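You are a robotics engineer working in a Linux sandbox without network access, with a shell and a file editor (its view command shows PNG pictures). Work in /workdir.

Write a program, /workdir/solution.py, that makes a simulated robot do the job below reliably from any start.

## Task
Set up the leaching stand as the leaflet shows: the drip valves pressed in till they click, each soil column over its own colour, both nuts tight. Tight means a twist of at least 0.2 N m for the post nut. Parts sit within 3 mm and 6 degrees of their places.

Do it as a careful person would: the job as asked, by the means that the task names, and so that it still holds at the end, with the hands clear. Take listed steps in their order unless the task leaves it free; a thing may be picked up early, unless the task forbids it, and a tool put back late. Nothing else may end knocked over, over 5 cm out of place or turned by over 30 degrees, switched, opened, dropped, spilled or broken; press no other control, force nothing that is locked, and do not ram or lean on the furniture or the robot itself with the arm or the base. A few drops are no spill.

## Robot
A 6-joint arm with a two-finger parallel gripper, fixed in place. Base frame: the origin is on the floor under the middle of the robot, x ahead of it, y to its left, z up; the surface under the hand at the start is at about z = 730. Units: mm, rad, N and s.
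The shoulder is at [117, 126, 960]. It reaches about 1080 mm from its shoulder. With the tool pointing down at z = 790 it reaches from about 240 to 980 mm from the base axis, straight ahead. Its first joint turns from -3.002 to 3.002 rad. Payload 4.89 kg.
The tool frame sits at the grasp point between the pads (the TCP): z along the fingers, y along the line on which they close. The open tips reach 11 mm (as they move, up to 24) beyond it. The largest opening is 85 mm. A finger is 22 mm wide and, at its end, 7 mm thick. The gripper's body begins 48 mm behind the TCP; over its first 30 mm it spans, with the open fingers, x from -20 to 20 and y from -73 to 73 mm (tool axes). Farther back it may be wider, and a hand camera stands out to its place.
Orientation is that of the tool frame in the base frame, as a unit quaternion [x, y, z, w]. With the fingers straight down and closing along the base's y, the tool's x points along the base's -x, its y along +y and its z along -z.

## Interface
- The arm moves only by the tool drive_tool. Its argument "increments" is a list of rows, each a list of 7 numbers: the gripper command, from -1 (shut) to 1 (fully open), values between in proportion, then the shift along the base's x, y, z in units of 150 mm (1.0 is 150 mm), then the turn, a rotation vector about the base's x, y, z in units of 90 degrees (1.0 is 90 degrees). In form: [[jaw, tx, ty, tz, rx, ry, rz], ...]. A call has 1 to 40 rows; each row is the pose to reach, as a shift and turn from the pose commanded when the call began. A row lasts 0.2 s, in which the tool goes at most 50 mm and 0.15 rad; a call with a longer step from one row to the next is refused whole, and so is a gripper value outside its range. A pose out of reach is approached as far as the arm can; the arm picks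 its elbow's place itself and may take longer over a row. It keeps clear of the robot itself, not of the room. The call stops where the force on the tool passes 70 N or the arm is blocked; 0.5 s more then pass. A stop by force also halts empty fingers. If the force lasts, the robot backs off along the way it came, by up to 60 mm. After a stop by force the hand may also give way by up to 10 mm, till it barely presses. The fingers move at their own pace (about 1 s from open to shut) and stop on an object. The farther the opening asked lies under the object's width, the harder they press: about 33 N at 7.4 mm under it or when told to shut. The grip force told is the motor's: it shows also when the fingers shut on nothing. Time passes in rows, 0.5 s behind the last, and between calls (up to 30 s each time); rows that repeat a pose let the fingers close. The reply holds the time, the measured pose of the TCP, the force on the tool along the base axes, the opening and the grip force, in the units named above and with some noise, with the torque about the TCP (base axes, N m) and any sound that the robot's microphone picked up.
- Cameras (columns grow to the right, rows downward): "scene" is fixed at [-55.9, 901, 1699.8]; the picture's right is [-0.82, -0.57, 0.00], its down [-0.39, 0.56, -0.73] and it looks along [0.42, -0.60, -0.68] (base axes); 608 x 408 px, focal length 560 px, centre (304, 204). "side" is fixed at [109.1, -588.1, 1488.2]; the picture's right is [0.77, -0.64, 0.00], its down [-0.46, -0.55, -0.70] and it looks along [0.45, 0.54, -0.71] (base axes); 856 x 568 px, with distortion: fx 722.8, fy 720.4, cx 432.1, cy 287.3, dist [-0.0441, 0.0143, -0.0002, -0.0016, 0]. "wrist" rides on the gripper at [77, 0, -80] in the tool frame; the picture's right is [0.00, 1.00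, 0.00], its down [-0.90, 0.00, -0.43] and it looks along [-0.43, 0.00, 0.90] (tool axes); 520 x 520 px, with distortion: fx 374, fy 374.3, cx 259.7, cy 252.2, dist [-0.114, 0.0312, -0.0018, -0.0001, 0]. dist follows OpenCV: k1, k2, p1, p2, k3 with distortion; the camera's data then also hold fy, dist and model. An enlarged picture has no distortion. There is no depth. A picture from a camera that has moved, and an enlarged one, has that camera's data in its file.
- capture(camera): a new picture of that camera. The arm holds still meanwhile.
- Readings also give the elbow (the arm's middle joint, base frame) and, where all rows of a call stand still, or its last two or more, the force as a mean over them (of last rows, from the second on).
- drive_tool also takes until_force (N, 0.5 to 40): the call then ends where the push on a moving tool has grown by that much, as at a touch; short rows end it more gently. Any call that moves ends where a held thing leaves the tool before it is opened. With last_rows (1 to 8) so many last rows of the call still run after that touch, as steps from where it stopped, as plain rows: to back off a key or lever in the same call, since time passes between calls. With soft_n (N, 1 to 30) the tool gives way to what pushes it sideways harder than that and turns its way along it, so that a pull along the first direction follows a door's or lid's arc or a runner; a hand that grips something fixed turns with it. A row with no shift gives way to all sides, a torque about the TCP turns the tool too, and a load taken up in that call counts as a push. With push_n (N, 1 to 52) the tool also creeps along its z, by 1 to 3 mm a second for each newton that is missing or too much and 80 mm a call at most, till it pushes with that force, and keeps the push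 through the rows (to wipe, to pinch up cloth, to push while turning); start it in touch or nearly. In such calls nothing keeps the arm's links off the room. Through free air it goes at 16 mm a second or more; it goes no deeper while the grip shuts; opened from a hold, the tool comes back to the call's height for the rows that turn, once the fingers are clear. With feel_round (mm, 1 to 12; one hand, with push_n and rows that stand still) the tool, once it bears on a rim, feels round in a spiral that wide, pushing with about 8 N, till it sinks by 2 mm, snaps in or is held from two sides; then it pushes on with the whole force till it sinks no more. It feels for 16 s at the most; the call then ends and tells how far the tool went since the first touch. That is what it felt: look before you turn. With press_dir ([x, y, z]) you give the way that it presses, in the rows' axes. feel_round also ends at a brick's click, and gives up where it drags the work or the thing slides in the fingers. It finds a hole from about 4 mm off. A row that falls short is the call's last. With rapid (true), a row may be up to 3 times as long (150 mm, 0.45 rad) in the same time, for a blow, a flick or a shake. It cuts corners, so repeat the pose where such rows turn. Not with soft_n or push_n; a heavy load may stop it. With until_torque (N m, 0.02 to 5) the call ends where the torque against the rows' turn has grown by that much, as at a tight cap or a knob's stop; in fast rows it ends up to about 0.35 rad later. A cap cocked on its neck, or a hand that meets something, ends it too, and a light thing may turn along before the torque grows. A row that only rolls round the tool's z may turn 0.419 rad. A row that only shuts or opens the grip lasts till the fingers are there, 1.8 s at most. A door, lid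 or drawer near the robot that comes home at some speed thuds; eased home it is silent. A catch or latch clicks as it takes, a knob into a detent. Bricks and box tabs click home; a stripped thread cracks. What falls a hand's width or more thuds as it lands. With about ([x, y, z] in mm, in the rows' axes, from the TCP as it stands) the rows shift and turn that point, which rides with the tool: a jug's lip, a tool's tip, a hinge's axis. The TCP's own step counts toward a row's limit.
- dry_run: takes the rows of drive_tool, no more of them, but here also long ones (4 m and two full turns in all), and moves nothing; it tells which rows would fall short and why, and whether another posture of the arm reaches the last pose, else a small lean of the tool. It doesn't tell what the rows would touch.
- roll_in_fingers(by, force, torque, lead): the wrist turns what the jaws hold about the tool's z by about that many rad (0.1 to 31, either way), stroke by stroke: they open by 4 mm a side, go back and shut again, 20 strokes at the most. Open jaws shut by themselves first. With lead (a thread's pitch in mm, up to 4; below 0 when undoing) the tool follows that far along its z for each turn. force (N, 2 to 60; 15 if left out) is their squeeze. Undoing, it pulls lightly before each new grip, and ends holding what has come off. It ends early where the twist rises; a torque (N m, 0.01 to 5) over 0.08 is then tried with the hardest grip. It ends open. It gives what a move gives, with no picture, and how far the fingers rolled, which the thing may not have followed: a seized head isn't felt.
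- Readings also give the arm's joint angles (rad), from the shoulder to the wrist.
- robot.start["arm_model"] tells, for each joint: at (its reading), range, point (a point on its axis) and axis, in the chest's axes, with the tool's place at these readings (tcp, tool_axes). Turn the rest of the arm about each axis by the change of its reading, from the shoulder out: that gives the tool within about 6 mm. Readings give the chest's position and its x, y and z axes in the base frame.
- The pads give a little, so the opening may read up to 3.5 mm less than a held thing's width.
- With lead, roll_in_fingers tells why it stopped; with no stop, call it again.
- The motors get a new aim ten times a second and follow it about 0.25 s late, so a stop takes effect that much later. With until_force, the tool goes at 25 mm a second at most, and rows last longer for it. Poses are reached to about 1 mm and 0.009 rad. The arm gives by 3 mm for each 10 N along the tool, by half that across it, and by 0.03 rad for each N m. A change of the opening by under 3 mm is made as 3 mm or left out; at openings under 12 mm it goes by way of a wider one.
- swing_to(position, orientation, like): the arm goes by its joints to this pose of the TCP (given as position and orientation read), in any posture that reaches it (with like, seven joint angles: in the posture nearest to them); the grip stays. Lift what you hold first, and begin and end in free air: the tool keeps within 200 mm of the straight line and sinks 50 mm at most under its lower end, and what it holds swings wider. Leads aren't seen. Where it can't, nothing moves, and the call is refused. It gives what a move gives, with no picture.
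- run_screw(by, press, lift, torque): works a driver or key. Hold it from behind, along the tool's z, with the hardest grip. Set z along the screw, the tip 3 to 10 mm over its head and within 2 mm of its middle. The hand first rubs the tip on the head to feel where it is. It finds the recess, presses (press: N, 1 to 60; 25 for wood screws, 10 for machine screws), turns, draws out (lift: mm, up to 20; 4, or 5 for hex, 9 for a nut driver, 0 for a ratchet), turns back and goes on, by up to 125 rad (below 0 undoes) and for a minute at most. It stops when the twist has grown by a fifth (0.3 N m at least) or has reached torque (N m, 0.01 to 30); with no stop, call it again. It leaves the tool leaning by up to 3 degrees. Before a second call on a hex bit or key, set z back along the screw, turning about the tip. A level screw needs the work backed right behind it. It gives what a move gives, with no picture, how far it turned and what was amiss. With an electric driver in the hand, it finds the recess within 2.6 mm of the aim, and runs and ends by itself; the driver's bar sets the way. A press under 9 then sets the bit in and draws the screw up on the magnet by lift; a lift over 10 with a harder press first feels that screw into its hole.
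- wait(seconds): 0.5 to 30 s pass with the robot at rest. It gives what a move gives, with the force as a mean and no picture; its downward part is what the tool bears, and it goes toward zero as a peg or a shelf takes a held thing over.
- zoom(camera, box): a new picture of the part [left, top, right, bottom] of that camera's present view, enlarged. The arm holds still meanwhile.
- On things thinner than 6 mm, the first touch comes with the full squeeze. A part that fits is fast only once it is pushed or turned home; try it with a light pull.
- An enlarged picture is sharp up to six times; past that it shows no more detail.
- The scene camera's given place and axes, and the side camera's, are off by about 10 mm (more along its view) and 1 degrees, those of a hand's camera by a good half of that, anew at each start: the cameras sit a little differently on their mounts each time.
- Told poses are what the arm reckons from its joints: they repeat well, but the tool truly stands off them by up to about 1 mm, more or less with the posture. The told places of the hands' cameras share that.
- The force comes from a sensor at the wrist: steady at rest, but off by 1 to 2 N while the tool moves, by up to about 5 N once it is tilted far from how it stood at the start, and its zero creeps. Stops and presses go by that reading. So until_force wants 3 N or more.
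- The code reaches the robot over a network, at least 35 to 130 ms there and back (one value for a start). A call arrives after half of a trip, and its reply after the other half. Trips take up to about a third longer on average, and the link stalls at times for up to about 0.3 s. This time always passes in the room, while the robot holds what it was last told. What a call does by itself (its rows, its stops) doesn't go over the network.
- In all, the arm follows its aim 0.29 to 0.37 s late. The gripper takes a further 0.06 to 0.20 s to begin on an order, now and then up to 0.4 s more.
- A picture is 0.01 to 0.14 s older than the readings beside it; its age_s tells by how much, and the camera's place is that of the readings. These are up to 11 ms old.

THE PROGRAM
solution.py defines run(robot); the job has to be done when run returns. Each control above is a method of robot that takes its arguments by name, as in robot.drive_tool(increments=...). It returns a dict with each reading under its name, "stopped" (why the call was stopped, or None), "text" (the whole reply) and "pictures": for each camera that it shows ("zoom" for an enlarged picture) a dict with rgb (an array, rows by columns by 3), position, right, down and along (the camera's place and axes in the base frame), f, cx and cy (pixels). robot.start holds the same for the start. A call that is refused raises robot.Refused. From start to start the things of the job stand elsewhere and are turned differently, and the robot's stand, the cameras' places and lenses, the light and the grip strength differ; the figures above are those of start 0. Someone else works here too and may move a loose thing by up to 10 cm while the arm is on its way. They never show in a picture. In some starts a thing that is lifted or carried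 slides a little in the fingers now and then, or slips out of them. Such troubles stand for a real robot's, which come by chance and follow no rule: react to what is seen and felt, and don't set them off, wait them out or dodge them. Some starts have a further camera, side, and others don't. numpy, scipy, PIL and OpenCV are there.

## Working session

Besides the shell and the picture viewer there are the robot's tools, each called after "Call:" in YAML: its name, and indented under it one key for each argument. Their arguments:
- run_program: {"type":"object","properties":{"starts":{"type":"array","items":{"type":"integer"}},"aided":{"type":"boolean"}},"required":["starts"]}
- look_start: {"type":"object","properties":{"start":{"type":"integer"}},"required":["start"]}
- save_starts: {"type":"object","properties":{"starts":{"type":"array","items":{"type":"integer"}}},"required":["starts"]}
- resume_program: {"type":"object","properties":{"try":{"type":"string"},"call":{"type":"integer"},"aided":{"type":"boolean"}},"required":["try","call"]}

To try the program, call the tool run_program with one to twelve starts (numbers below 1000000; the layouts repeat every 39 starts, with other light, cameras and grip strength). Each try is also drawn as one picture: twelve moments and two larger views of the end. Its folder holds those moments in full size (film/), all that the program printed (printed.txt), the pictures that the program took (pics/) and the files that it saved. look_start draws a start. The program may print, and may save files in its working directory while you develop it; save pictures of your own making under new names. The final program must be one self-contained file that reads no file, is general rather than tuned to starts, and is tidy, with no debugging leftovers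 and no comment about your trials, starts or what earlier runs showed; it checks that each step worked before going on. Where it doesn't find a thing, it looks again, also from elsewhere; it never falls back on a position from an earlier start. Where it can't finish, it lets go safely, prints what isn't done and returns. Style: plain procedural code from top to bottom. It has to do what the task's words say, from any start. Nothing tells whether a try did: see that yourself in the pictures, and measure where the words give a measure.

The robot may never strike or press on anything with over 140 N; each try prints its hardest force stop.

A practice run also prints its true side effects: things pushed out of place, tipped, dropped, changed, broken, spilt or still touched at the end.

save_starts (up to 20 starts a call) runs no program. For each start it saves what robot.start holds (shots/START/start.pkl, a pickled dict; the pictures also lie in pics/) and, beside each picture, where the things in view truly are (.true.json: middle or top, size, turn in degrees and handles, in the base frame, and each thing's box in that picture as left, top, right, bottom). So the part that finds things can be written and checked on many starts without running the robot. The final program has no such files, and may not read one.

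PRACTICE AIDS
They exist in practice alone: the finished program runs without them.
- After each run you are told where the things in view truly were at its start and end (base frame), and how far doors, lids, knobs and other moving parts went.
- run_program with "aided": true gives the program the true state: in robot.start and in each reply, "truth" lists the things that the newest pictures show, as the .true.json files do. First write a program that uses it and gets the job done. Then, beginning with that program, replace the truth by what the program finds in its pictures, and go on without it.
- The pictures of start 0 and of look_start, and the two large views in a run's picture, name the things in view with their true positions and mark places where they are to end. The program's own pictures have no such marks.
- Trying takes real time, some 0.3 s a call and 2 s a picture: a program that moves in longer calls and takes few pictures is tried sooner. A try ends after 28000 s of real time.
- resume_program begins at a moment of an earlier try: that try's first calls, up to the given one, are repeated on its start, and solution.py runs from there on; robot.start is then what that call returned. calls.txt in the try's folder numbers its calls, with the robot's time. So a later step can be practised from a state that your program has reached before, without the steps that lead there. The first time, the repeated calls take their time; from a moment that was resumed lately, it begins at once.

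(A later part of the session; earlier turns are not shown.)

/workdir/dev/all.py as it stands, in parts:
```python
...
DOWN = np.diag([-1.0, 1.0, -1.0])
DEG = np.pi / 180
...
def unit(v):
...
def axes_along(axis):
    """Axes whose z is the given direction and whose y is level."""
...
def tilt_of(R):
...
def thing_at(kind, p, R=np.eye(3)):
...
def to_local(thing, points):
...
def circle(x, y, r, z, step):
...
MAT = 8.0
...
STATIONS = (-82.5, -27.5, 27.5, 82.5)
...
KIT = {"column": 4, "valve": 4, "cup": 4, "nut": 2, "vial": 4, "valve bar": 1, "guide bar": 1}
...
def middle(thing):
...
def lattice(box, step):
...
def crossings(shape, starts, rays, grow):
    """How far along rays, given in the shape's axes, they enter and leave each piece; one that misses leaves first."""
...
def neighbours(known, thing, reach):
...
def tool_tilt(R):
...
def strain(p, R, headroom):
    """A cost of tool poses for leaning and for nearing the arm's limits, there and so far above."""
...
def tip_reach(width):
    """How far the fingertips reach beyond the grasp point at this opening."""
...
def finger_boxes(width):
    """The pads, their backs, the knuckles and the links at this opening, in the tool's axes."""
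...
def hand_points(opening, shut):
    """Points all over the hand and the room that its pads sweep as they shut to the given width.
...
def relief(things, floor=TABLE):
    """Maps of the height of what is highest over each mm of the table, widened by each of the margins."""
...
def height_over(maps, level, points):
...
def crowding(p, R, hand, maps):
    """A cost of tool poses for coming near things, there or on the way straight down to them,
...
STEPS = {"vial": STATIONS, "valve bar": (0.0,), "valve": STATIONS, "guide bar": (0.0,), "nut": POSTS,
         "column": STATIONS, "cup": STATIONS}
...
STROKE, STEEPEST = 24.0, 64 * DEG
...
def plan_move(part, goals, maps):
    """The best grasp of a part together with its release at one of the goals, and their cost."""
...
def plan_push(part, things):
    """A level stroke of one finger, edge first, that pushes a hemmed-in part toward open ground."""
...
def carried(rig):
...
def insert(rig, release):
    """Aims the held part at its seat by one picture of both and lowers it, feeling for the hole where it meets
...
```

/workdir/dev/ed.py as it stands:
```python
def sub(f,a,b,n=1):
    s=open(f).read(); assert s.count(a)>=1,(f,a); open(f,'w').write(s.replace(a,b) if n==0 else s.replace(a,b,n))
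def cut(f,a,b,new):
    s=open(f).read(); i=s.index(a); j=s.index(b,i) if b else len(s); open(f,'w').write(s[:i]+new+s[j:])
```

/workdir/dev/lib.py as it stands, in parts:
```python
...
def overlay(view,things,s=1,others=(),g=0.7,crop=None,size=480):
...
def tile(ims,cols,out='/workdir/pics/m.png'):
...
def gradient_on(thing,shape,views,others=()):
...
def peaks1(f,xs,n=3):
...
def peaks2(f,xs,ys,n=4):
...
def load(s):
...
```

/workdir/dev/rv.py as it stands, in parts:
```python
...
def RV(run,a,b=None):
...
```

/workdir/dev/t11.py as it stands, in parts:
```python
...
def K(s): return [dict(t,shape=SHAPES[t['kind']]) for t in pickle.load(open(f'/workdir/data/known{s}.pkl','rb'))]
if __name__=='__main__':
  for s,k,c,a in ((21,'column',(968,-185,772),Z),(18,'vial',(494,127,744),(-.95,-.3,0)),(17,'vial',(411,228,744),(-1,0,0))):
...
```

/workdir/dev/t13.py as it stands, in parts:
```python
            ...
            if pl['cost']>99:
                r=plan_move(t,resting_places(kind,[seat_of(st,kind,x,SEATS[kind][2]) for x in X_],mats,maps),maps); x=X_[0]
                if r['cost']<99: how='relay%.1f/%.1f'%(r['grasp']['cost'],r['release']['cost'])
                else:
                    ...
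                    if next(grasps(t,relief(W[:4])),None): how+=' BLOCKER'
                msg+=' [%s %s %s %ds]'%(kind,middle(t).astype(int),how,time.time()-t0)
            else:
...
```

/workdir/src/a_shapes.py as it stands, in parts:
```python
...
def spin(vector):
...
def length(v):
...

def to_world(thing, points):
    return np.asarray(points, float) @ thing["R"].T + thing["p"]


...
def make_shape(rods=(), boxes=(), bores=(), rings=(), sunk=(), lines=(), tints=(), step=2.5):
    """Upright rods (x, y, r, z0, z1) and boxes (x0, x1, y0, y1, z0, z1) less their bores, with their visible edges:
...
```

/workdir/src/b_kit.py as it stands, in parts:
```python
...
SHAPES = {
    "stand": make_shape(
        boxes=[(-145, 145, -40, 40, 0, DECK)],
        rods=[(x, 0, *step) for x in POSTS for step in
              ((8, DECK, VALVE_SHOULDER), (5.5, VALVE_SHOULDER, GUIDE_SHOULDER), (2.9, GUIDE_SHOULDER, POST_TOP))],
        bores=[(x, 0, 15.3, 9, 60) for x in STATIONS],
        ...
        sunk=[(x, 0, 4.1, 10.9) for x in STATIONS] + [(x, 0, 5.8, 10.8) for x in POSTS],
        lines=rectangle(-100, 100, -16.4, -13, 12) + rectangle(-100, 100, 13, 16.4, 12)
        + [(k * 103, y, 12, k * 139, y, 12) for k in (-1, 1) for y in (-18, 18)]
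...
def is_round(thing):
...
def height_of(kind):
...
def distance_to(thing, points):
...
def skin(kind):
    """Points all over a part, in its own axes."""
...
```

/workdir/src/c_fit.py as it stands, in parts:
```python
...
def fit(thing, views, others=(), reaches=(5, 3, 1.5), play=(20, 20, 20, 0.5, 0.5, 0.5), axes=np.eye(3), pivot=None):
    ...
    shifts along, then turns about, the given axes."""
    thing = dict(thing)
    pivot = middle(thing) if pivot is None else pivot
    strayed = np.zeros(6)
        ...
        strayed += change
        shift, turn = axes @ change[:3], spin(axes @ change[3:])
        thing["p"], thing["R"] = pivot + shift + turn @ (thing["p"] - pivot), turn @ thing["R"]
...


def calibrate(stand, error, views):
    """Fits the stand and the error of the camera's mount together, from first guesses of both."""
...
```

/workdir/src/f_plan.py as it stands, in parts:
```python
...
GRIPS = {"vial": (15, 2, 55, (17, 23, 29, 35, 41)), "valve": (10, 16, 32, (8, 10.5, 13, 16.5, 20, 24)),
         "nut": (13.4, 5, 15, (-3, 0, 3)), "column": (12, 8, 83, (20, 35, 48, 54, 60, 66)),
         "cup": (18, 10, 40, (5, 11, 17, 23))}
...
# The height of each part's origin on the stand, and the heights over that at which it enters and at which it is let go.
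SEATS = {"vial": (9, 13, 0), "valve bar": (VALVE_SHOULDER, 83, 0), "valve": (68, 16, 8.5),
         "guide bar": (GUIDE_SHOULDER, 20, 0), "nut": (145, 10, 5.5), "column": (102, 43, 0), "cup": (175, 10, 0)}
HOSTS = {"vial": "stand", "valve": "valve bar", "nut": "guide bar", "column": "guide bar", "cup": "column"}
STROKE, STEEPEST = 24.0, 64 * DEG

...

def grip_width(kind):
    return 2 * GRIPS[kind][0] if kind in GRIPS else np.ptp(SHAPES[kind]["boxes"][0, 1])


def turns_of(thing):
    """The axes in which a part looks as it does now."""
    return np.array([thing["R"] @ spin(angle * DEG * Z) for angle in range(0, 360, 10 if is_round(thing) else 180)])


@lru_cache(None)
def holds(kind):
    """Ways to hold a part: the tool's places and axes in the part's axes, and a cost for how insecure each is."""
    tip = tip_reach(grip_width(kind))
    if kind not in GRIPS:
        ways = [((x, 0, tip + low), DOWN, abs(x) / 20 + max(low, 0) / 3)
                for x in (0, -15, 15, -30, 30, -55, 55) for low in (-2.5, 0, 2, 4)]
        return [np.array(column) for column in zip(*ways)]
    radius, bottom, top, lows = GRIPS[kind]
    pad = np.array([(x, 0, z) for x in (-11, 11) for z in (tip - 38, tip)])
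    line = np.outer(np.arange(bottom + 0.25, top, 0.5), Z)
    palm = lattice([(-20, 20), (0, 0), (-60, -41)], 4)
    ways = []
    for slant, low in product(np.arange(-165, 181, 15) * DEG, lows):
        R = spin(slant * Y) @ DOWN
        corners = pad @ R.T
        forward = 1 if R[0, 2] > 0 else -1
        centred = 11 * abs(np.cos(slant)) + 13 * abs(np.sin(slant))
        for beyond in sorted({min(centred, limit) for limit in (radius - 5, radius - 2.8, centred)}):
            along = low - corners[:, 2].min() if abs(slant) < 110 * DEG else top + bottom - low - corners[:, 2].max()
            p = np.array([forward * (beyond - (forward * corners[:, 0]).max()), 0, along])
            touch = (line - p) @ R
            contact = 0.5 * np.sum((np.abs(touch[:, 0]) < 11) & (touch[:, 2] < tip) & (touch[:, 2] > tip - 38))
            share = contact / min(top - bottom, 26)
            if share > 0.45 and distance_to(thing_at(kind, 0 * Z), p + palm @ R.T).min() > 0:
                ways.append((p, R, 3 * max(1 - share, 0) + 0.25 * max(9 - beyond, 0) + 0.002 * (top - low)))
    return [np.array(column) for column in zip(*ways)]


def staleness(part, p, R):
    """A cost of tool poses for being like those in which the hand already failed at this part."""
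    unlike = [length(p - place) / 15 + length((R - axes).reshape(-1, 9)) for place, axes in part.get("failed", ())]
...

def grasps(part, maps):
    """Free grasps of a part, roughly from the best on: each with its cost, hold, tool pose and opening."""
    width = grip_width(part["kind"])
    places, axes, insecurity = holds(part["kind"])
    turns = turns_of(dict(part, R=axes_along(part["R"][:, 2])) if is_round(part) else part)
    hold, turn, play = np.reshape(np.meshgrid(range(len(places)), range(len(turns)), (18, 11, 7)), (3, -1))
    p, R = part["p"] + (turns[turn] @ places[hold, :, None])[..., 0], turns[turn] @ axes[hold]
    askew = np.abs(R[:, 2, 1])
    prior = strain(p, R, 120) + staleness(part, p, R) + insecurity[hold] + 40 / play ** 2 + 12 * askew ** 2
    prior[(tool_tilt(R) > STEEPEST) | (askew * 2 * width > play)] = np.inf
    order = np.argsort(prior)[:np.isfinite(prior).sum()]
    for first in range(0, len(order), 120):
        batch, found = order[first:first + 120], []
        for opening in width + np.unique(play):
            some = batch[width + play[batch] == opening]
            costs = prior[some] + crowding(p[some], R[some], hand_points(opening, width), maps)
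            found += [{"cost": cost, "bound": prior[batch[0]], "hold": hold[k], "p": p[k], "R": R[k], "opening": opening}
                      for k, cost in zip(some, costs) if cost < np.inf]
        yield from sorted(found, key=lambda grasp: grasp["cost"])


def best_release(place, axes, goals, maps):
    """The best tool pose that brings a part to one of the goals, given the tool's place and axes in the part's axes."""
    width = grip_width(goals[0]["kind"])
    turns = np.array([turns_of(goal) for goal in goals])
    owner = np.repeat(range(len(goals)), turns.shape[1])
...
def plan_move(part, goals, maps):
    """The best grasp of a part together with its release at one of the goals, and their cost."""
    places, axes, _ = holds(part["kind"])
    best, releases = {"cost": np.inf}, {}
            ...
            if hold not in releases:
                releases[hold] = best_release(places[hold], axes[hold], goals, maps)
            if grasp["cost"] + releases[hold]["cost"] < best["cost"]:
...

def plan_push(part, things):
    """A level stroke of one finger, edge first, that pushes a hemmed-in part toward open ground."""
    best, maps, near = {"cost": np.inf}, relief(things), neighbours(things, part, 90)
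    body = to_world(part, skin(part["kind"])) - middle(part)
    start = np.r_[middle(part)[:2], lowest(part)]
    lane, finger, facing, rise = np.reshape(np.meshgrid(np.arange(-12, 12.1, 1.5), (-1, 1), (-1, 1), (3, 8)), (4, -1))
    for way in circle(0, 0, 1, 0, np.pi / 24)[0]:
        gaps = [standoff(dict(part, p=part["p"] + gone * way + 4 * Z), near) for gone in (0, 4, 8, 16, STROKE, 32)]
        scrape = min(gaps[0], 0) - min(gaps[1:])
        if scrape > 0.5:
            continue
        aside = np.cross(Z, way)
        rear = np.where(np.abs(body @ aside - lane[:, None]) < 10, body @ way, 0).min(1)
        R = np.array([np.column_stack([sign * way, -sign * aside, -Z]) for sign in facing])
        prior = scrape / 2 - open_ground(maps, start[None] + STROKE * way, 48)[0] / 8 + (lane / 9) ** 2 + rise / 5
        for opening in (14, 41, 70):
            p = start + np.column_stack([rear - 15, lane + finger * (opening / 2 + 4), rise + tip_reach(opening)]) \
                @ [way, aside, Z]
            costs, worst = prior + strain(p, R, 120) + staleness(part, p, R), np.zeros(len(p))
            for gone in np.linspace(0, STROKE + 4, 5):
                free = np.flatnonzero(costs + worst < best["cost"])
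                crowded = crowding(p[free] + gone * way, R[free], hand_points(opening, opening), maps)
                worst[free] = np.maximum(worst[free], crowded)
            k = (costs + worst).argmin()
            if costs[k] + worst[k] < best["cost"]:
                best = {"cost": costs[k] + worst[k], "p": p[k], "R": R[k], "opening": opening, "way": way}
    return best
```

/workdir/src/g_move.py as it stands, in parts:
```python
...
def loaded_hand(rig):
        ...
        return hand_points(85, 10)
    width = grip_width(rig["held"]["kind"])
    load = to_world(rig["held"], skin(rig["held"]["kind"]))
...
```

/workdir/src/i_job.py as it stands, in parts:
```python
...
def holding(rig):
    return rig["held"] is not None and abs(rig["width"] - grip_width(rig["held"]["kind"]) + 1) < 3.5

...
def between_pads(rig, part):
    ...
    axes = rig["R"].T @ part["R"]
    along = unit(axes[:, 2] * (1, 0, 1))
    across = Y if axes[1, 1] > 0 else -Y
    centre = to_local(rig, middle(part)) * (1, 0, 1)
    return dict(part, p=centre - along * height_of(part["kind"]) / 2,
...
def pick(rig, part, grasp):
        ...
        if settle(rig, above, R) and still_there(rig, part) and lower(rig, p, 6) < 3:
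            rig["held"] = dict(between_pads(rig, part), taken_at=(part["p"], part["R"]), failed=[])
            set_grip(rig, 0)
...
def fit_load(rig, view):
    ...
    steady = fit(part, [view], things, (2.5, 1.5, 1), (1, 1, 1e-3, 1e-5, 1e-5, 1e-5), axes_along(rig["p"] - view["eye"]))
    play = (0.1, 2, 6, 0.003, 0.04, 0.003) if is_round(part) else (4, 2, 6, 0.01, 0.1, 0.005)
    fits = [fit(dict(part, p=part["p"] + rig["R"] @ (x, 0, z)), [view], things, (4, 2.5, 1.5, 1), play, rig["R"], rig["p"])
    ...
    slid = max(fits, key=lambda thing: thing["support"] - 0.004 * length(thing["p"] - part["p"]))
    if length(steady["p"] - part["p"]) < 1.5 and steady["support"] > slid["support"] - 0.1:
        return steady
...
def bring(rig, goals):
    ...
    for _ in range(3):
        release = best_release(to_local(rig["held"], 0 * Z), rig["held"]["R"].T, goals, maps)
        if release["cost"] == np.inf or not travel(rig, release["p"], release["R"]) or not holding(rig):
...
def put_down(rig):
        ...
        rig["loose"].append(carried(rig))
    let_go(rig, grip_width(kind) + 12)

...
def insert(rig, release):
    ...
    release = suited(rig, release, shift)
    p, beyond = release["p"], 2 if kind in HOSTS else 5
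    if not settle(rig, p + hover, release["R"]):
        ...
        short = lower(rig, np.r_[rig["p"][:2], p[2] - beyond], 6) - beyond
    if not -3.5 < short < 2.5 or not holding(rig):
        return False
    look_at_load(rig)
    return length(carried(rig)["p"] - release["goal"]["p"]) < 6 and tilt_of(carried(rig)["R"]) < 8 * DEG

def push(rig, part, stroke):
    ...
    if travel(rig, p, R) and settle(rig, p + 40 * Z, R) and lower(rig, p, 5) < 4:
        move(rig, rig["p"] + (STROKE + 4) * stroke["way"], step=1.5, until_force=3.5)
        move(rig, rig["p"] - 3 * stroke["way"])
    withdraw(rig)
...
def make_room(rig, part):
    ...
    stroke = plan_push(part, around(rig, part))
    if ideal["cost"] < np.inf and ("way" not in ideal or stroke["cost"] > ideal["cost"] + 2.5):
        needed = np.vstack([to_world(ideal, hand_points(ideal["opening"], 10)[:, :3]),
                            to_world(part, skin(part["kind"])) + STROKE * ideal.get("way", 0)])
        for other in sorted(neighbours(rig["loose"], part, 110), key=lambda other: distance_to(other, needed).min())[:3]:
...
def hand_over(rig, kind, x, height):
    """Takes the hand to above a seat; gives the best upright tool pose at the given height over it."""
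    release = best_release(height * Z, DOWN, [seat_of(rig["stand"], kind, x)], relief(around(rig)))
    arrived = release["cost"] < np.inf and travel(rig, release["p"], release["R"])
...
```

View /workdir/pics/m.png

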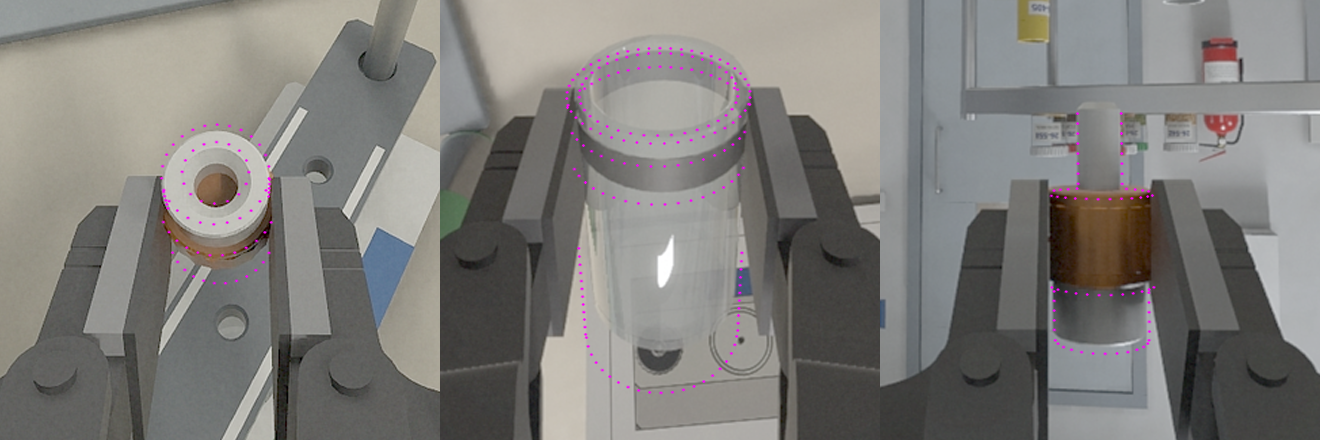

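```bash
cd /workdir && cat > /tmp/e.py <<'E'
exec(open('/workdir/dev/ed.py').read())
J='/workdir/src/i_job.py'
cut(J,'    play = (0.1, 2, 6','    if length(steady','''    fits = []
    for x, z, turn in product((0, -3.5, 3.5), (0, -4, 4, 8, 12), (0, -0.13, 0.13)):
        guess = moved(part, rig["R"] @ (x, 0, z), turn * rig["R"][:, 1], rig["p"])
        guess = fit(guess, [view], things, (4, 2.5, 1.5, 1), (0.15, 2, 6, 0.003, 0.05, 0.003), rig["R"], rig["p"])
        fits.append((guess["support"] - 0.012 * abs(x) - 0.004 * abs(z) - 0.2 * abs(turn), guess))
    slid = max(fits, key=lambda pair: pair[0])[1]
''')
sub('/workdir/src/a_shapes.py','''def to_world(''','''def moved(thing, shift, turn, pivot):
    """A copy of the thing, turned about the pivot and shifted."""
    return dict(thing, p=pivot + shift + spin(turn) @ (thing["p"] - pivot), R=spin(turn) @ thing["R"])


def to_world(''')
C='/workdir/src/c_fit.py'
sub(C,'''    thing = dict(thing)
    pivot =''','''    pivot =''')
cut(C,'        shift, turn = axes @ change','def calibrate','''        thing = moved(thing, axes @ change[:3], axes @ change[3:], pivot)
        pivot = pivot + axes @ change[:3]
    return dict(thing, support=support(thing, views, others))


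''')
E
python /tmp/e.py; cd dev; cat > t24.py <<'E'
from rv import *
V=[]
for run in sorted(glob.glob('/workdir/runs/01[89]_start*')):
    for f in sorted(glob.glob(run+'/v*.pkl')):
        d=pickle.load(open(f,'rb'))
        if d['rig']['held'] and d['rig']['held']['kind']=='valve bar':
            V+=RV(os.path.basename(run),int(f[-8:-4])); break
def g(y,z=12):
    sh=make_shape(lines=[(-100,k*y,z,100,k*y,z) for k in(-1,1)])
    return np.mean([gradient_on(carried(v['rig']),sh,[v],v['veils']) for v in V])
print(len(V),peaks1(g,np.arange(11,20,.1),5))
def g(r,z):
    sh=make_shape(rings=[(x,0,r,z) for x in STATIONS])
    return np.mean([gradient_on(carried(v['rig']),sh,[v],v['veils']) for v in V])
print(peaks2(g,np.arange(3.4,6,.15),np.arange(11.1,12.6,.3)))
tile([overlay(v,[carried(v['rig'])],g=0.5,crop=(middle(carried(v['rig'])),60),size=600) for v in V[:2]],2)
E
python t24.py
```

```text
14 [(16.1, 0.49), (12.8, 0.49), (17.9, 0.41), (19.8, 0.12)]
[(4.0, 11.1, 0.41)]
```

View /workdir/pics/m.png

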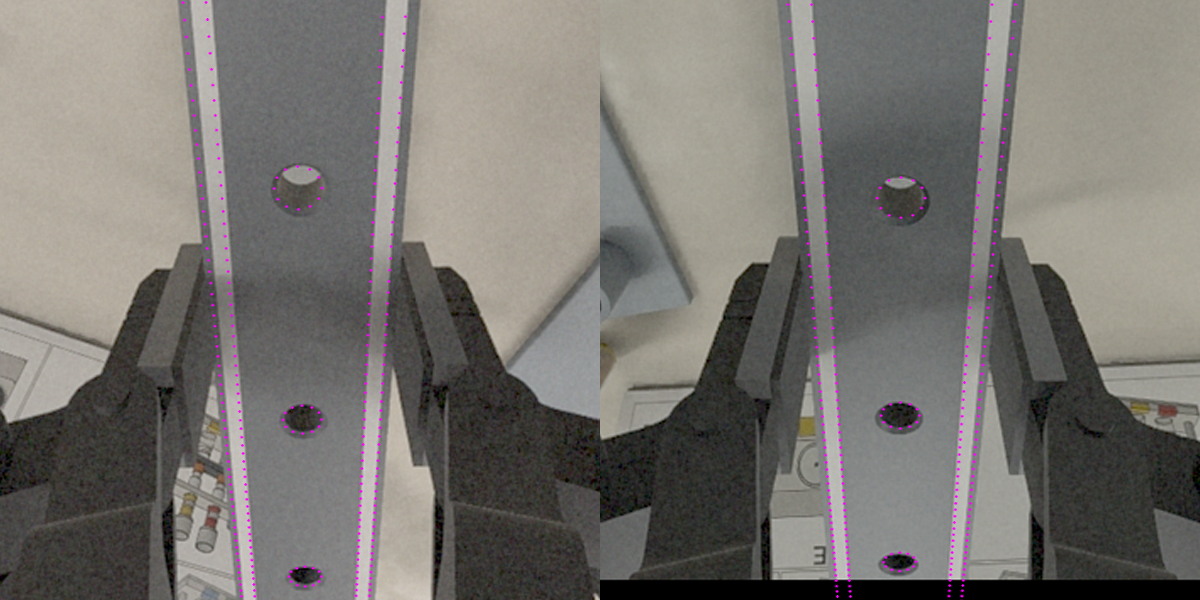

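```bash
cd /workdir && cat > /tmp/e.py <<'E'
exec(open('/workdir/dev/ed.py').read())
J='/workdir/src/i_job.py'; F='/workdir/src/f_plan.py'; C='/workdir/src/c_fit.py'; D='/workdir/src/d_search.py'; H='/workdir/src/h_look.py'; B='/workdir/src/b_kit.py'; G='/workdir/src/g_move.py'
sub(B,'-16.4, -13, 12','-16.1, -12.8, 12'); sub(B,'13, 16.4, 12','12.8, 16.1, 12')
cut(F,'def grip_width','def turns_of','''def grip_width(kind, axes=DOWN):
    """How wide a part is between the pads, given the tool's axes in the part's axes."""
    if abs(axes[2, 1]) > 0.9:
        return height_of(kind)
    return 2 * GRIPS[kind][0] if kind in GRIPS else np.ptp(SHAPES[kind]["boxes"][0, 1])


''')
sub(F,'''    ways = []
    for slant, low''','''    ways = [(height_of(kind) / 2 * Z - R @ (x, 0, tip - beyond), R, 2.5 + abs(x) / 5 - beyond / 5)
            for R in (spin(90 * DEG * X), spin(-90 * DEG * X)) for x in (0, -5, 5) for beyond in (5, radius - 2.5)
            if kind in ("valve", "vial")]
    for slant, low''')
sub(F,'''    """Ways to hold a part: the tool's places and axes in the part's axes, and a cost for how insecure each is."""''','''    """Ways to hold a part, by its ends or its flanks: the tool's places and axes in the part's axes, and a cost
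    for how insecure each is."""''')
sub(F,'(-3, 0, 3))','(-3, 0, 3, 6.5, 8))')
cut(F,'def grasps','def best_release','''def grasps(part, maps):
    """Free grasps of a part, roughly from the best on: each with its cost, hold, tool pose, width and opening."""
    places, axes, insecurity = holds(part["kind"])
    turns = turns_of(dict(part, R=axes_along(part["R"][:, 2])) if is_round(part) else part)
    hold, turn, play = np.reshape(np.meshgrid(range(len(places)), range(len(turns)), (18, 11, 7)), (3, -1))
    p, R = part["p"] + (turns[turn] @ places[hold, :, None])[..., 0], turns[turn] @ axes[hold]
    widths, askew = np.array([grip_width(part["kind"], way) for way in axes])[hold], np.abs(R[:, 2, 1])
    prior = strain(p, R, 120) + staleness(part, p, R) + insecurity[hold] + 40 / play ** 2 + 12 * askew ** 2
    prior[(tool_tilt(R) > STEEPEST) | (askew * 2 * widths > play)] = np.inf
    order = np.argsort(prior)[:np.isfinite(prior).sum()]
    for first in range(0, len(order), 120):
        batch, found = order[first:first + 120], []
        for width, gap in set(zip(widths[batch], play[batch])):
            some = batch[(widths[batch] == width) & (play[batch] == gap)]
            costs = prior[some] + crowding(p[some], R[some], hand_points(width + gap, width), maps)
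            found += [{"cost": cost, "bound": prior[batch[0]], "hold": hold[k], "p": p[k], "R": R[k], "width": width,
                       "opening": width + gap} for k, cost in zip(some, costs) if cost < np.inf]
        yield from sorted(found, key=lambda grasp: grasp["cost"])


''')
sub(F,'width = grip_width(goals[0]["kind"])','width = grip_width(goals[0]["kind"], axes)')
sub(F,'(68, 16, 8.5)','(68, 16, 10)')
sub(G,'width = grip_width(rig["held"]["kind"])','width = rig["held"]["width"]')
sub(J,'grip_width(rig["held"]["kind"]) + 1','rig["held"]["width"] + 1')
sub(J,'taken_at=(part["p"], part["R"]), failed=[])','width=grasp["width"], taken_at=(part["p"], part["R"]), failed=[])')
sub(J,'let_go(rig, grip_width(kind) + 12)','let_go(rig, rig["held"]["width"] + 12)')
cut(J,'    along = unit(axes[:, 2]','    centre = to_local','''    if abs(axes[1, 2]) > 0.9:
        along, across = np.sign(axes[1, 2]) * Y, X
    else:
        along, across = unit(axes[:, 2] * (1, 0, 1)), Y if axes[1, 1] > 0 else -Y
''')
sub(J,'2 if kind in HOSTS else 5','3 if kind in HOSTS else 5.5')
sub(J,'not -3.5 < short < 2.5','not -4.3 < short < 2.5')
sub(J,'''length(carried(rig)["p"] - release["goal"]["p"]) < 6 and tilt_of(carried(rig)["R"]) < 8 * DEG''','''length(carried(rig)["p"] - release["goal"]["p"]) < 8 and tilt_of(carried(rig)["R"]) < 14 * DEG''')
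T='/workdir/dev/t13.py'
sub(T,"resting_places(kind,[seat_of(st,kind,x,SEATS[kind][2]) for x in X_],mats,maps)","resting_places(kind,[],mats,maps)")
sub(T,"how='relay%.1f/%.1f'%(r['grasp']['cost'],r['release']['cost'])","how='%s%.1f'%('END' if r['grasp']['width']>40 else 'relay',r['grasp']['cost'])")
sub(T,"msg+=' [%s %s %s %ds]'%(kind,middle(t).astype(int),how,time.time()-t0)","msg+=' [%s %s%s]'%(kind,middle(t).astype(int) if 'push' in how else '',how)")
sub('/workdir/dev/rv.py',"        return d\n","        if 'taken_at' in d and 'width' not in d: d['width']=grip_width(d['kind'])\n        return d\n")
E
python /tmp/e.py; cd dev; time bash par.sh t13.py
```

```text
0: [vial END0.3] [valve [ 646 -277  747]push0.5(0.2)] [valve relay1.3] 11
1: [vial relay0.6] [valve relay0.6] [valve [ 641 -292  746]pushinf(-1.0)] 11
2: [valve relay1.5] [cup relay0.6] 8
3: [valve END6.1] [cup relay0.6] 8
4: [valve relay1.9] [valve END4.1] 8
5: [valve relay0.8] [valve [ 790 -141  740]push-1.4(-2.5) BLOCKER] [valve [ 714 -253  747]push-1.6(-1.7)] 11
6: [valve END1.2] [valve END2.1] [valve [ 682 -311  746]push-0.7(-1.3)] [valve relay0.9] [cup [ 788 -183  747]push0.2(-1.1) BLOCKER] 16
7: [vial relay0.6] [valve END1.4] [valve [ 625 -181  747]push-3.2(-4.2) BLOCKER] [cup relay0.6] 13
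8: [vial END1.6] [vial relay0.7] [valve relay2.2] [valve [ 533 -342  738]push-1.5(-1.5)] [column relay2.6] 10
9: [valve END1.7] [valve [ 680 -245  746]push1.1(-4.6) BLOCKER] [valve relay1.3] [column relay2.3] 12
10: [valve END3.4] [valve relay0.6] [valve END1.1] 10
11: [vial relay0.7] [valve relay0.9] 9
12: [valve END1.4] [valve relay4.3] [valve relay1.2] [valve END3.3] 9
13: [valve [ 682 -392  746]push-0.9(-0.9)] 6
14: [valve relay0.6] [valve END3.8] [valve [ 648 -155  747]push-2.9(-3.1) BLOCKER] 14
15: [vial relay0.6] [valve relay3.0] [valve END3.4] 10
16: [valve relay0.8] [valve relay1.2] [valve [ 667 -188  747]push-0.3(-1.9)] [valve [ 715 -159  746]push1.4(-1.4)] 15
17: (valve 6.7/52 1.1/45) [valve relay5.1] [valve relay0.6] [valve relay0.6] [cup relay0.6] 15
18: [valve relay6.1] [valve END1.1] [valve relay1.4] 9
19: [vial relay0.7] [valve relay4.1] [cup relay0.6] 9
20: (valve 5.2/30 1.9/59) (valve 6.6/45 1.1/45) [valve relay0.6] [nut [ 676 -199  745]push-1.1(-1.1)] 10
21: [valve [ 885 -131  746]push-0.2(-0.2)] [valve END1.9] [valve END2.3] 8
22: [valve [ 765 -340  746]pushinf(-1.7) BLOCKER] [valve relay0.7] [valve [ 712 -282  747]push-1.4(-2.5)] 13
23: [valve relay1.4] [valve [ 742 -254  746]push-1.6(-1.6) BLOCKER] 9
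24: [vial relay0.7] [valve [ 501 -246  747]push-2.1(-4.1) BLOCKER] [valve relay1.1] [valve [ 682 -228  746]push-0.4(-0.4)] 11
25: [vial relay0.6] (valve 6.9/32 1.9/59) [valve END3.7] [valve relay2.8] [valve END4.1] [column relay0.6] 12
real	2m27.906s
user	4m38.254s
sys	0m11.359s
```

```bash
cd /workdir/dev; cat > t25.py <<'E'
from t11 import *
CASES=[(0,646,-277),(1,641,-292),(5,790,-141),(5,714,-253),(6,682,-311),(6,788,-183),(7,625,-181),(8,533,-342),(9,680,-245),(13,682,-392),(14,648,-155),(16,667,-188),(16,715,-159),(20,676,-199),(21,885,-131),(22,765,-340),(22,712,-282),(23,742,-254),(24,501,-246),(24,682,-228)]
def draw(W,t,q=None,S=2,H=60):
    c=middle(t); g=(np.mgrid[0:2*H*S,0:2*H*S].reshape(2,-1).T/S-H)+c[:2]; im=np.zeros((len(g),3)); top=np.full(len(g),730.)
    im[:]=60
    for o in neighbours(W,t,90)+[t]:
        e,l=crossings(o['shape'],to_local(o,np.insert(g,2,0,1)),o['R'][2:],0); h=np.where(e<l,l,0).max(1); k=h>top; top[k]=h[k]
        im[k]=np.minimum((h[k,None]-730)*3+90,255)*((0.2,0.7,1.4) if o is t else (1,1,1) if o['kind'] not in KIT else (0.7,1,0.6))
    im=im.clip(0,255).astype(np.uint8).reshape(2*H*S,2*H*S,3).copy(); px=lambda p:tuple(((p[:2]-c[:2]+H)*S).astype(int)[::-1].tolist())
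    if q and q['cost']<99:
        for b in finger_boxes(q['opening'])[:2]: cv2.polylines(im,[cv2.convexHull(np.array([px(p) for p in to_world(q,lattice(b,99))]))],True,(255,0,255),1)
        cv2.arrowedLine(im,px(c),px(c+q.get('stroke',STROKE)*q['way']),(0,0,255),2)
    return im
if __name__=='__main__':
  ims=[]
  for s,x,y in CASES:
    W=K(s); t=min([o for o in W if o['kind'] in KIT],key=lambda o:length(middle(o)[:2]-(x,y))); q=plan_push(t,[o for o in W if o is not t])
    im=draw(W,t,q); cv2.putText(im,'%d %.1f'%(s,q['cost']),(3,15),0,.5,(0,255,255)); ims.append(im)
  tile(ims,5)
E
time python t25.py
```

```text
real	0m15.883s
user	0m15.323s
sys	0m0.919s
```

View /workdir/pics/m.png

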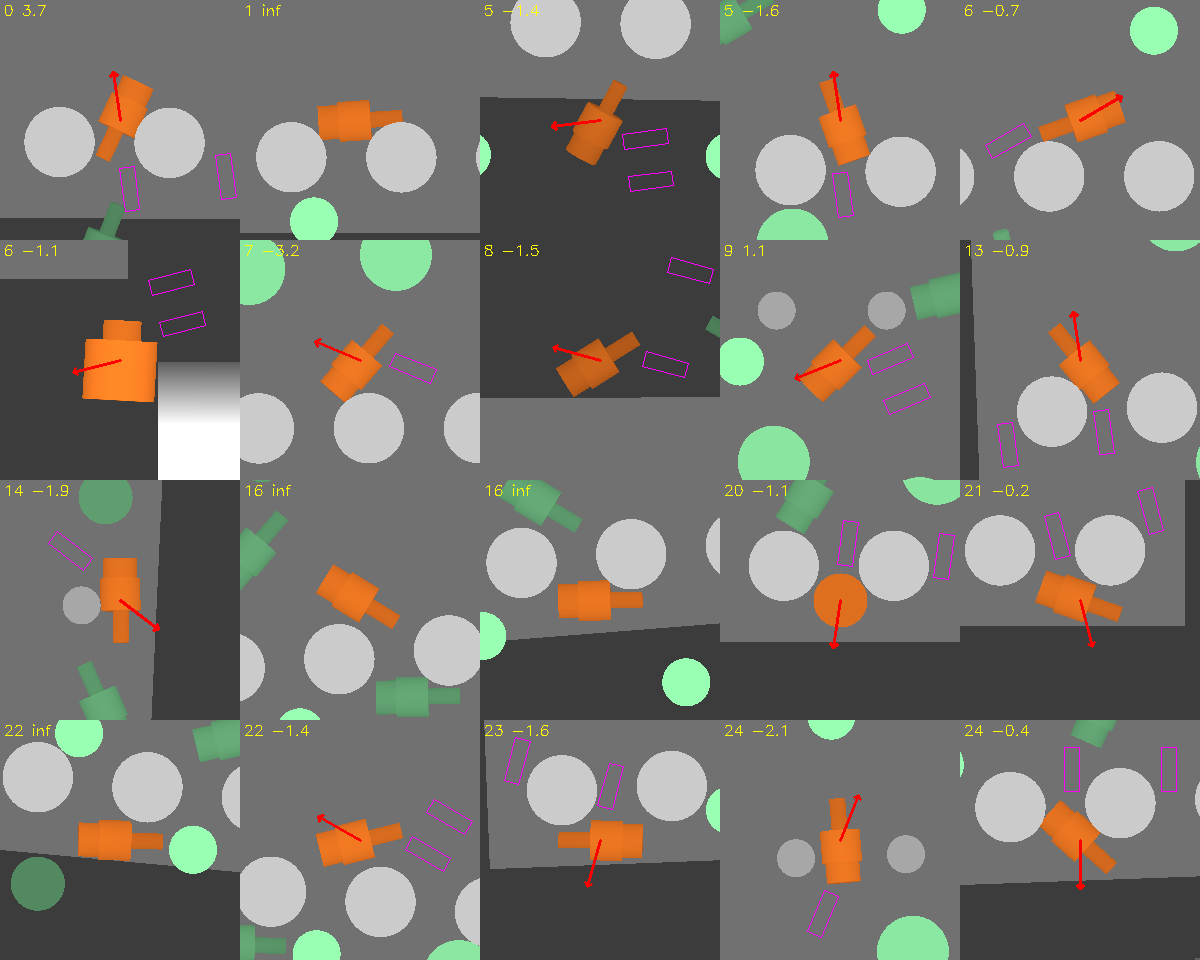

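```bash
cd /workdir && cat > /tmp/e.py <<'E'
exec(open('/workdir/dev/ed.py').read())
J='/workdir/src/i_job.py'; F='/workdir/src/f_plan.py'; C='/workdir/src/c_fit.py'; D='/workdir/src/d_search.py'; H='/workdir/src/h_look.py'; B='/workdir/src/b_kit.py'; G='/workdir/src/g_move.py'
cut(F,'def grip_width','def staleness','''def grip_width(kind):
    return 2 * GRIPS[kind][0] if kind in GRIPS else np.ptp(SHAPES[kind]["boxes"][0, 1])


def turns_of(thing):
    """The axes in which a part looks as it does now."""
    return np.array([thing["R"] @ spin(angle * DEG * Z) for angle in range(0, 360, 10 if is_round(thing) else 180)])


def bar_holds(kind):
    width = grip_width(kind)
    return [((x, 0, tip_reach(width) + low), DOWN, width, abs(x) / 20 + max(low, 0) / 3)
            for x in (0, -15, 15, -30, 30, -55, 55) for low in (-2.5, 0, 2, 4)]


def flank_holds(kind):
    """Holds on the body of a round part, with the tool at each slant to its axis."""
    radius, bottom, top, lows = GRIPS[kind]
    tip = tip_reach(2 * radius)
    pad = np.array([(x, 0, z) for x in (-11, 11) for z in (tip - 38, tip)])
    line = np.outer(np.arange(bottom + 0.25, top, 0.5), Z)
    palm = lattice([(-20, 20), (0, 0), (-60, -41)], 4)
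    ways = []
    for slant, low in product(np.arange(-165, 181, 15) * DEG, lows):
        R = spin(slant * Y) @ DOWN
        corners = pad @ R.T
        forward = 1 if R[0, 2] > 0 else -1
        centred = 11 * abs(np.cos(slant)) + 13 * abs(np.sin(slant))
        for beyond in sorted({min(centred, limit) for limit in (5, radius - 5, radius - 2.8, centred)}):
            along = low - corners[:, 2].min() if abs(slant) < 110 * DEG else top + bottom - low - corners[:, 2].max()
            p = np.array([forward * (beyond - (forward * corners[:, 0]).max()), 0, along])
            touch = (line - p) @ R
            contact = 0.5 * np.sum((np.abs(touch[:, 0]) < 11) & (touch[:, 2] < tip) & (touch[:, 2] > tip - 38))
            share = contact / min(top - bottom, 26)
            if share > 0.45 and distance_to(thing_at(kind, 0 * Z), p + palm @ R.T).min() > 0:
                ways.append((p, R, 2 * radius, 3 * max(1 - share, 0) + 0.25 * max(9 - beyond, 0) + 0.002 * (top - low)))
    return ways


def end_holds(kind):
    """Holds for a part that lies hemmed in: on both its ends, or on the stem or the head of a valve."""
    tall = height_of(kind)
    grips = [(X, tall, tall / 2, x) for x in (0, -5, 5, -8, 8) if kind in ("valve", "vial")]
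    grips += [(Y, width, along, 0) for width, along in ((8, -4), (8, 3), (17, 44.5), (17, 47)) if kind == "valve"]
    return [(along * Z - R @ (x, 0, tip_reach(width) - beyond), R, width, 3 + (x / 5) ** 2 - beyond / 5)
            for axis, width, along, x in grips for R in (spin(90 * DEG * axis), spin(-90 * DEG * axis))
            for beyond in (4.5, GRIPS[kind][0] - 2.5)]


@lru_cache(None)
def holds(kind):
    """Ways to hold a part: the tool's places and axes in the part's axes, the widths, and how insecure each is."""
    ways = flank_holds(kind) + end_holds(kind) if kind in GRIPS else bar_holds(kind)
    return [np.array(column) for column in zip(*ways)]


''')
sub(F,'places, axes, insecurity = holds','places, axes, widths, insecurity = holds')
sub(F,'np.array([grip_width(part["kind"], way) for way in axes])[hold]','widths[hold]')
sub(F,'def best_release(place, axes, goals, maps):','def best_release(place, axes, width, goals, maps):')
sub(F,'''one of the goals, given the tool's place and axes in the part's axes."""
    width = grip_width(goals[0]["kind"], axes)
''','''one of the goals, given the hold on it."""
''')
sub(F,'places, axes, _ = holds','places, axes, widths, _ = holds')
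sub(F,'axes[hold], goals, maps)','axes[hold], widths[hold], goals, maps)')
sub(J,'rig["held"]["R"].T, goals','rig["held"]["R"].T, rig["held"]["width"], goals')
sub(J,'height * Z, DOWN, [seat_of','height * Z, DOWN, grip_width(kind), [seat_of')
sub(F,'STROKE, STEEPEST = 24.0, 64 * DEG','STEEPEST = 64 * DEG')
cut(F,'def plan_push','','''def plan_push(part, things):
    """A level stroke of one finger, edge first, that pushes a hemmed-in part toward open ground and off no edge."""
    best, maps, near = {"cost": np.inf}, relief(things), neighbours(things, part, 90)
    body = to_world(part, skin(part["kind"])) - middle(part)
    start = np.r_[middle(part)[:2], lowest(part)]
    lane, finger, facing, rise = np.reshape(np.meshgrid(np.arange(-12, 12.1, 1.5), (-1, 1), (-1, 1), (3, 8)), (4, -1))
    for way in circle(0, 0, 1, 0, np.pi / 24)[0]:
        level = 2 * np.cumprod(height_over(maps, 0, start + np.outer(np.arange(2, 62, 2), way)) < 4).sum()
        far = np.clip(level - 14, 8, 24)
        gaps = [standoff(dict(part, p=part["p"] + gone * way + 4 * Z), near) for gone in np.linspace(0, far + 4, 6)]
        scrape = min(gaps[0], 0) - min(gaps[1:])
        if scrape > 0.5:
            continue
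        aside = np.cross(Z, way)
        rear = np.where(np.abs(body @ aside - lane[:, None]) < 10, body @ way, 0).min(1)
        R = np.array([np.column_stack([sign * way, -sign * aside, -Z]) for sign in facing])
        prior = (60 - level) / 8 - open_ground(maps, start[None] + far * way, 48)[0] / 8 + (lane / 9) ** 2 + rise / 5
        for opening in (14, 41, 70):
            p = start + np.column_stack([rear - 15, lane + finger * (opening / 2 + 4), rise + tip_reach(opening)]) \\
                @ [way, aside, Z]
            costs, worst = prior + strain(p, R, 120) + staleness(part, p, R), np.zeros(len(p))
            for gone in np.linspace(0, far + 4, 5):
                free = np.flatnonzero(costs + worst < best["cost"])
                crowded = crowding(p[free] + gone * way, R[free], hand_points(opening, opening), maps)
                worst[free] = np.maximum(worst[free], crowded)
            k = (costs + worst).argmin()
            if costs[k] + worst[k] < best["cost"]:
                best = {"cost": costs[k] + worst[k], "p": p[k], "R": R[k], "opening": opening, "shift": far * way}
    return best
''')
sub(J,'(STROKE + 4) * stroke["way"]','stroke["shift"] + 4 * unit(stroke["shift"])')
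sub(J,'3 * stroke["way"]','3 * unit(stroke["shift"])')
sub(J,'"way" not in ideal','"shift" not in ideal')
sub(J,'STROKE * ideal.get("way", 0)','ideal.get("shift", 0)')
sub('/workdir/dev/t25.py',"q.get('stroke',STROKE)*q['way']","q['shift']")
E
python /tmp/e.py; cd dev; time bash par.sh t13.py | sed 's/\[[a-z]* relay[0-3]...//g'
```

```text
0:  [valve END6.8]  14
1:   [valve [ 641 -292  746]pushinf(0.6)] 15
2:   10
3: [valve END4.8]  9
4:   9
5:  [valve [ 790 -141  740]push0.2(-1.0) BLOCKER] [valve [ 714 -253  747]push-0.4(-0.4) BLOCKER] 12
6: [valve END2.3] [valve END2.6] [valve [ 682 -311  746]push0.2(-0.2)]  [cup relay6.7] 17
7:     16
8: [vial [881 271 743]pushinf(-4.4) BLOCKER]     11
9:  [valve [ 680 -245  746]push1.2(-3.4) BLOCKER]   14
10:    14
11:   10
12:  [valve relay4.3]   12
13:  7
14:    16
15:    13
16:    [valve [ 715 -159  746]push8.9(3.3)] 16
17: (valve 6.7/52 1.1/45)     17
18:    11
19:  [valve relay4.1]  10
20: (valve 5.2/30 1.9/59) (valve 6.6/45 1.1/45)  [nut [ 676 -199  745]push6.6(6.6)] 12
21: [valve [ 885 -131  746]push5.2(5.0)] [valve END2.9] [valve END2.9] 10
22: [valve [ 765 -340  746]pushinf(-0.3) BLOCKER]  [valve [ 712 -282  747]push0.4(-0.5) BLOCKER] 14
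23:  [valve [ 742 -254  746]push0.8(0.8) BLOCKER] 11
24:    [valve [ 682 -228  746]push7.8(7.6)] 12
25:  (valve 6.9/32 1.9/59)     16
real	2m52.763s
user	5m28.499s
sys	0m12.921s
```

```bash
cd /workdir/dev; cat > t26.py <<'E'
from t11 import *
rng=np.random.default_rng(int(sys.argv[1]))
for kind in sys.argv[2:]:
  for tilt in {'vial':(0,180,90,90,90),'valve':(180,90,90,90,90),'nut':(0,180,180,180,90,90,47),'column':(180,90,90,90),'cup':(0,180,180,90,90,49)}[kind]:
    s=int(rng.integers(26)); W=K(s); st=W[0]; mats=[t for t in W if 'mat' in t['kind']]; order=list(STEPS); done=order[:order.index(kind)]
    W=[t for t in W if t['kind'] not in done]+[seat_of(st,k,x) for k in done for x in STEPS[k]]; maps=relief(W)
    while 1:
        c=np.array([rng.uniform(350,1060),rng.uniform(-450,450),730.])
        if length(c[:2])<1080 and open_ground(maps,c[None]-MAT*Z,60)[0]>50 and height_over(maps,0,c)>-1: break
    ax=spin(rng.uniform(0,6.3)*Z)@spin(tilt*DEG*Y)@Z; t=thing_at(kind,c,axes_along(ax)); t['p']=t['p']+(730-lowest(t))*Z
    seats=[seat_of(st,kind,rng.choice(STEPS[kind]),SEATS[kind][2])]; msg='%d %s %d r%d:'%(s,kind,tilt,length(c[:2])); rest=None
    for k in range(3):
        pl=plan_move(t,seats,maps)
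        if pl['cost']<99: msg+=' seat %.1f/%d'%(pl['grasp']['cost'],tool_tilt(pl['grasp']['R'])/DEG); break
        rest=rest or resting_places(kind,seats,mats,maps); pl=plan_move(t,rest,maps)
        if pl['cost']>99: msg+=' STUCK %s'%c; break
        t=pl['release']['goal']; msg+=' relay %.1f/%d>%d(%.1f)'%(pl['grasp']['cost'],tool_tilt(pl['grasp']['R'])/DEG,tool_tilt(pl['release']['R'])/DEG,pl['release']['cost'])
    print(msg,flush=True)
E
export OMP_NUM_THREADS=1; (python t26.py 1 nut valve > /tmp/a.txt 2>&1 &  python t26.py 2 vial cup column > /tmp/b.txt 2>&1; wait); cat /tmp/a.txt /tmp/b.txt
```

```text
12 nut 0 r1073: seat 1.0/29
6 nut 180 r434: relay 2.5/60>29(5.0) seat 1.2/45
21 nut 180 r581: relay 2.5/60>29(5.5) seat 1.2/45
12 nut 180 r446: relay 2.5/60>29(5.2) seat 1.2/45
9 nut 90 r414: seat 1.2/45
5 nut 90 r939: relay 0.3/14>14(4.6) seat 1.2/45
1 nut 47 r950: seat 0.4/7
9 valve 180 r518: relay 1.9/45>44(6.4) seat 1.9/45
21 valve 90 r378: seat 5.1/60
10 valve 90 r485: seat 1.2/29
16 valve 90 r1009: relay 2.4/19>0(5.3) seat 1.9/45
18 valve 90 r1052: relay 1.7/29>29(5.9) seat 1.9/45
21 vial 0 r424: seat 0.3/14
25 vial 180 r438: relay 1.4/45>45(7.1) seat 0.7/30
7 vial 90 r913: relay 0.6/0>0(5.3) seat 1.4/45
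24 vial 90 r1044: STUCK [1041.31   82.86  730.  ]
20 vial 90 r609: seat 1.4/45
9 cup 0 r538: seat 0.2/0
2 cup 180 r1007: relay 1.6/45>44(5.9) seat 1.2/45
12 cup 180 r1000: relay 1.6/45>44(5.8) seat 1.2/45
13 cup 90 r397: relay 0.7/14>14(4.7) seat 1.2/45
20 cup 90 r979: relay 2.0/10>0(4.5) seat 1.2/45
2 cup 49 r578: seat 0.4/19
24 column 180 r886: relay 2.5/60>29(5.7) seat 1.1/29
9 column 90 r488: seat 1.1/30
13 column 90 r508: relay 0.6/0>0(5.3) seat 1.1/29
12 column 90 r992: relay 1.1/29>29(6.0) seat 1.1/29
```

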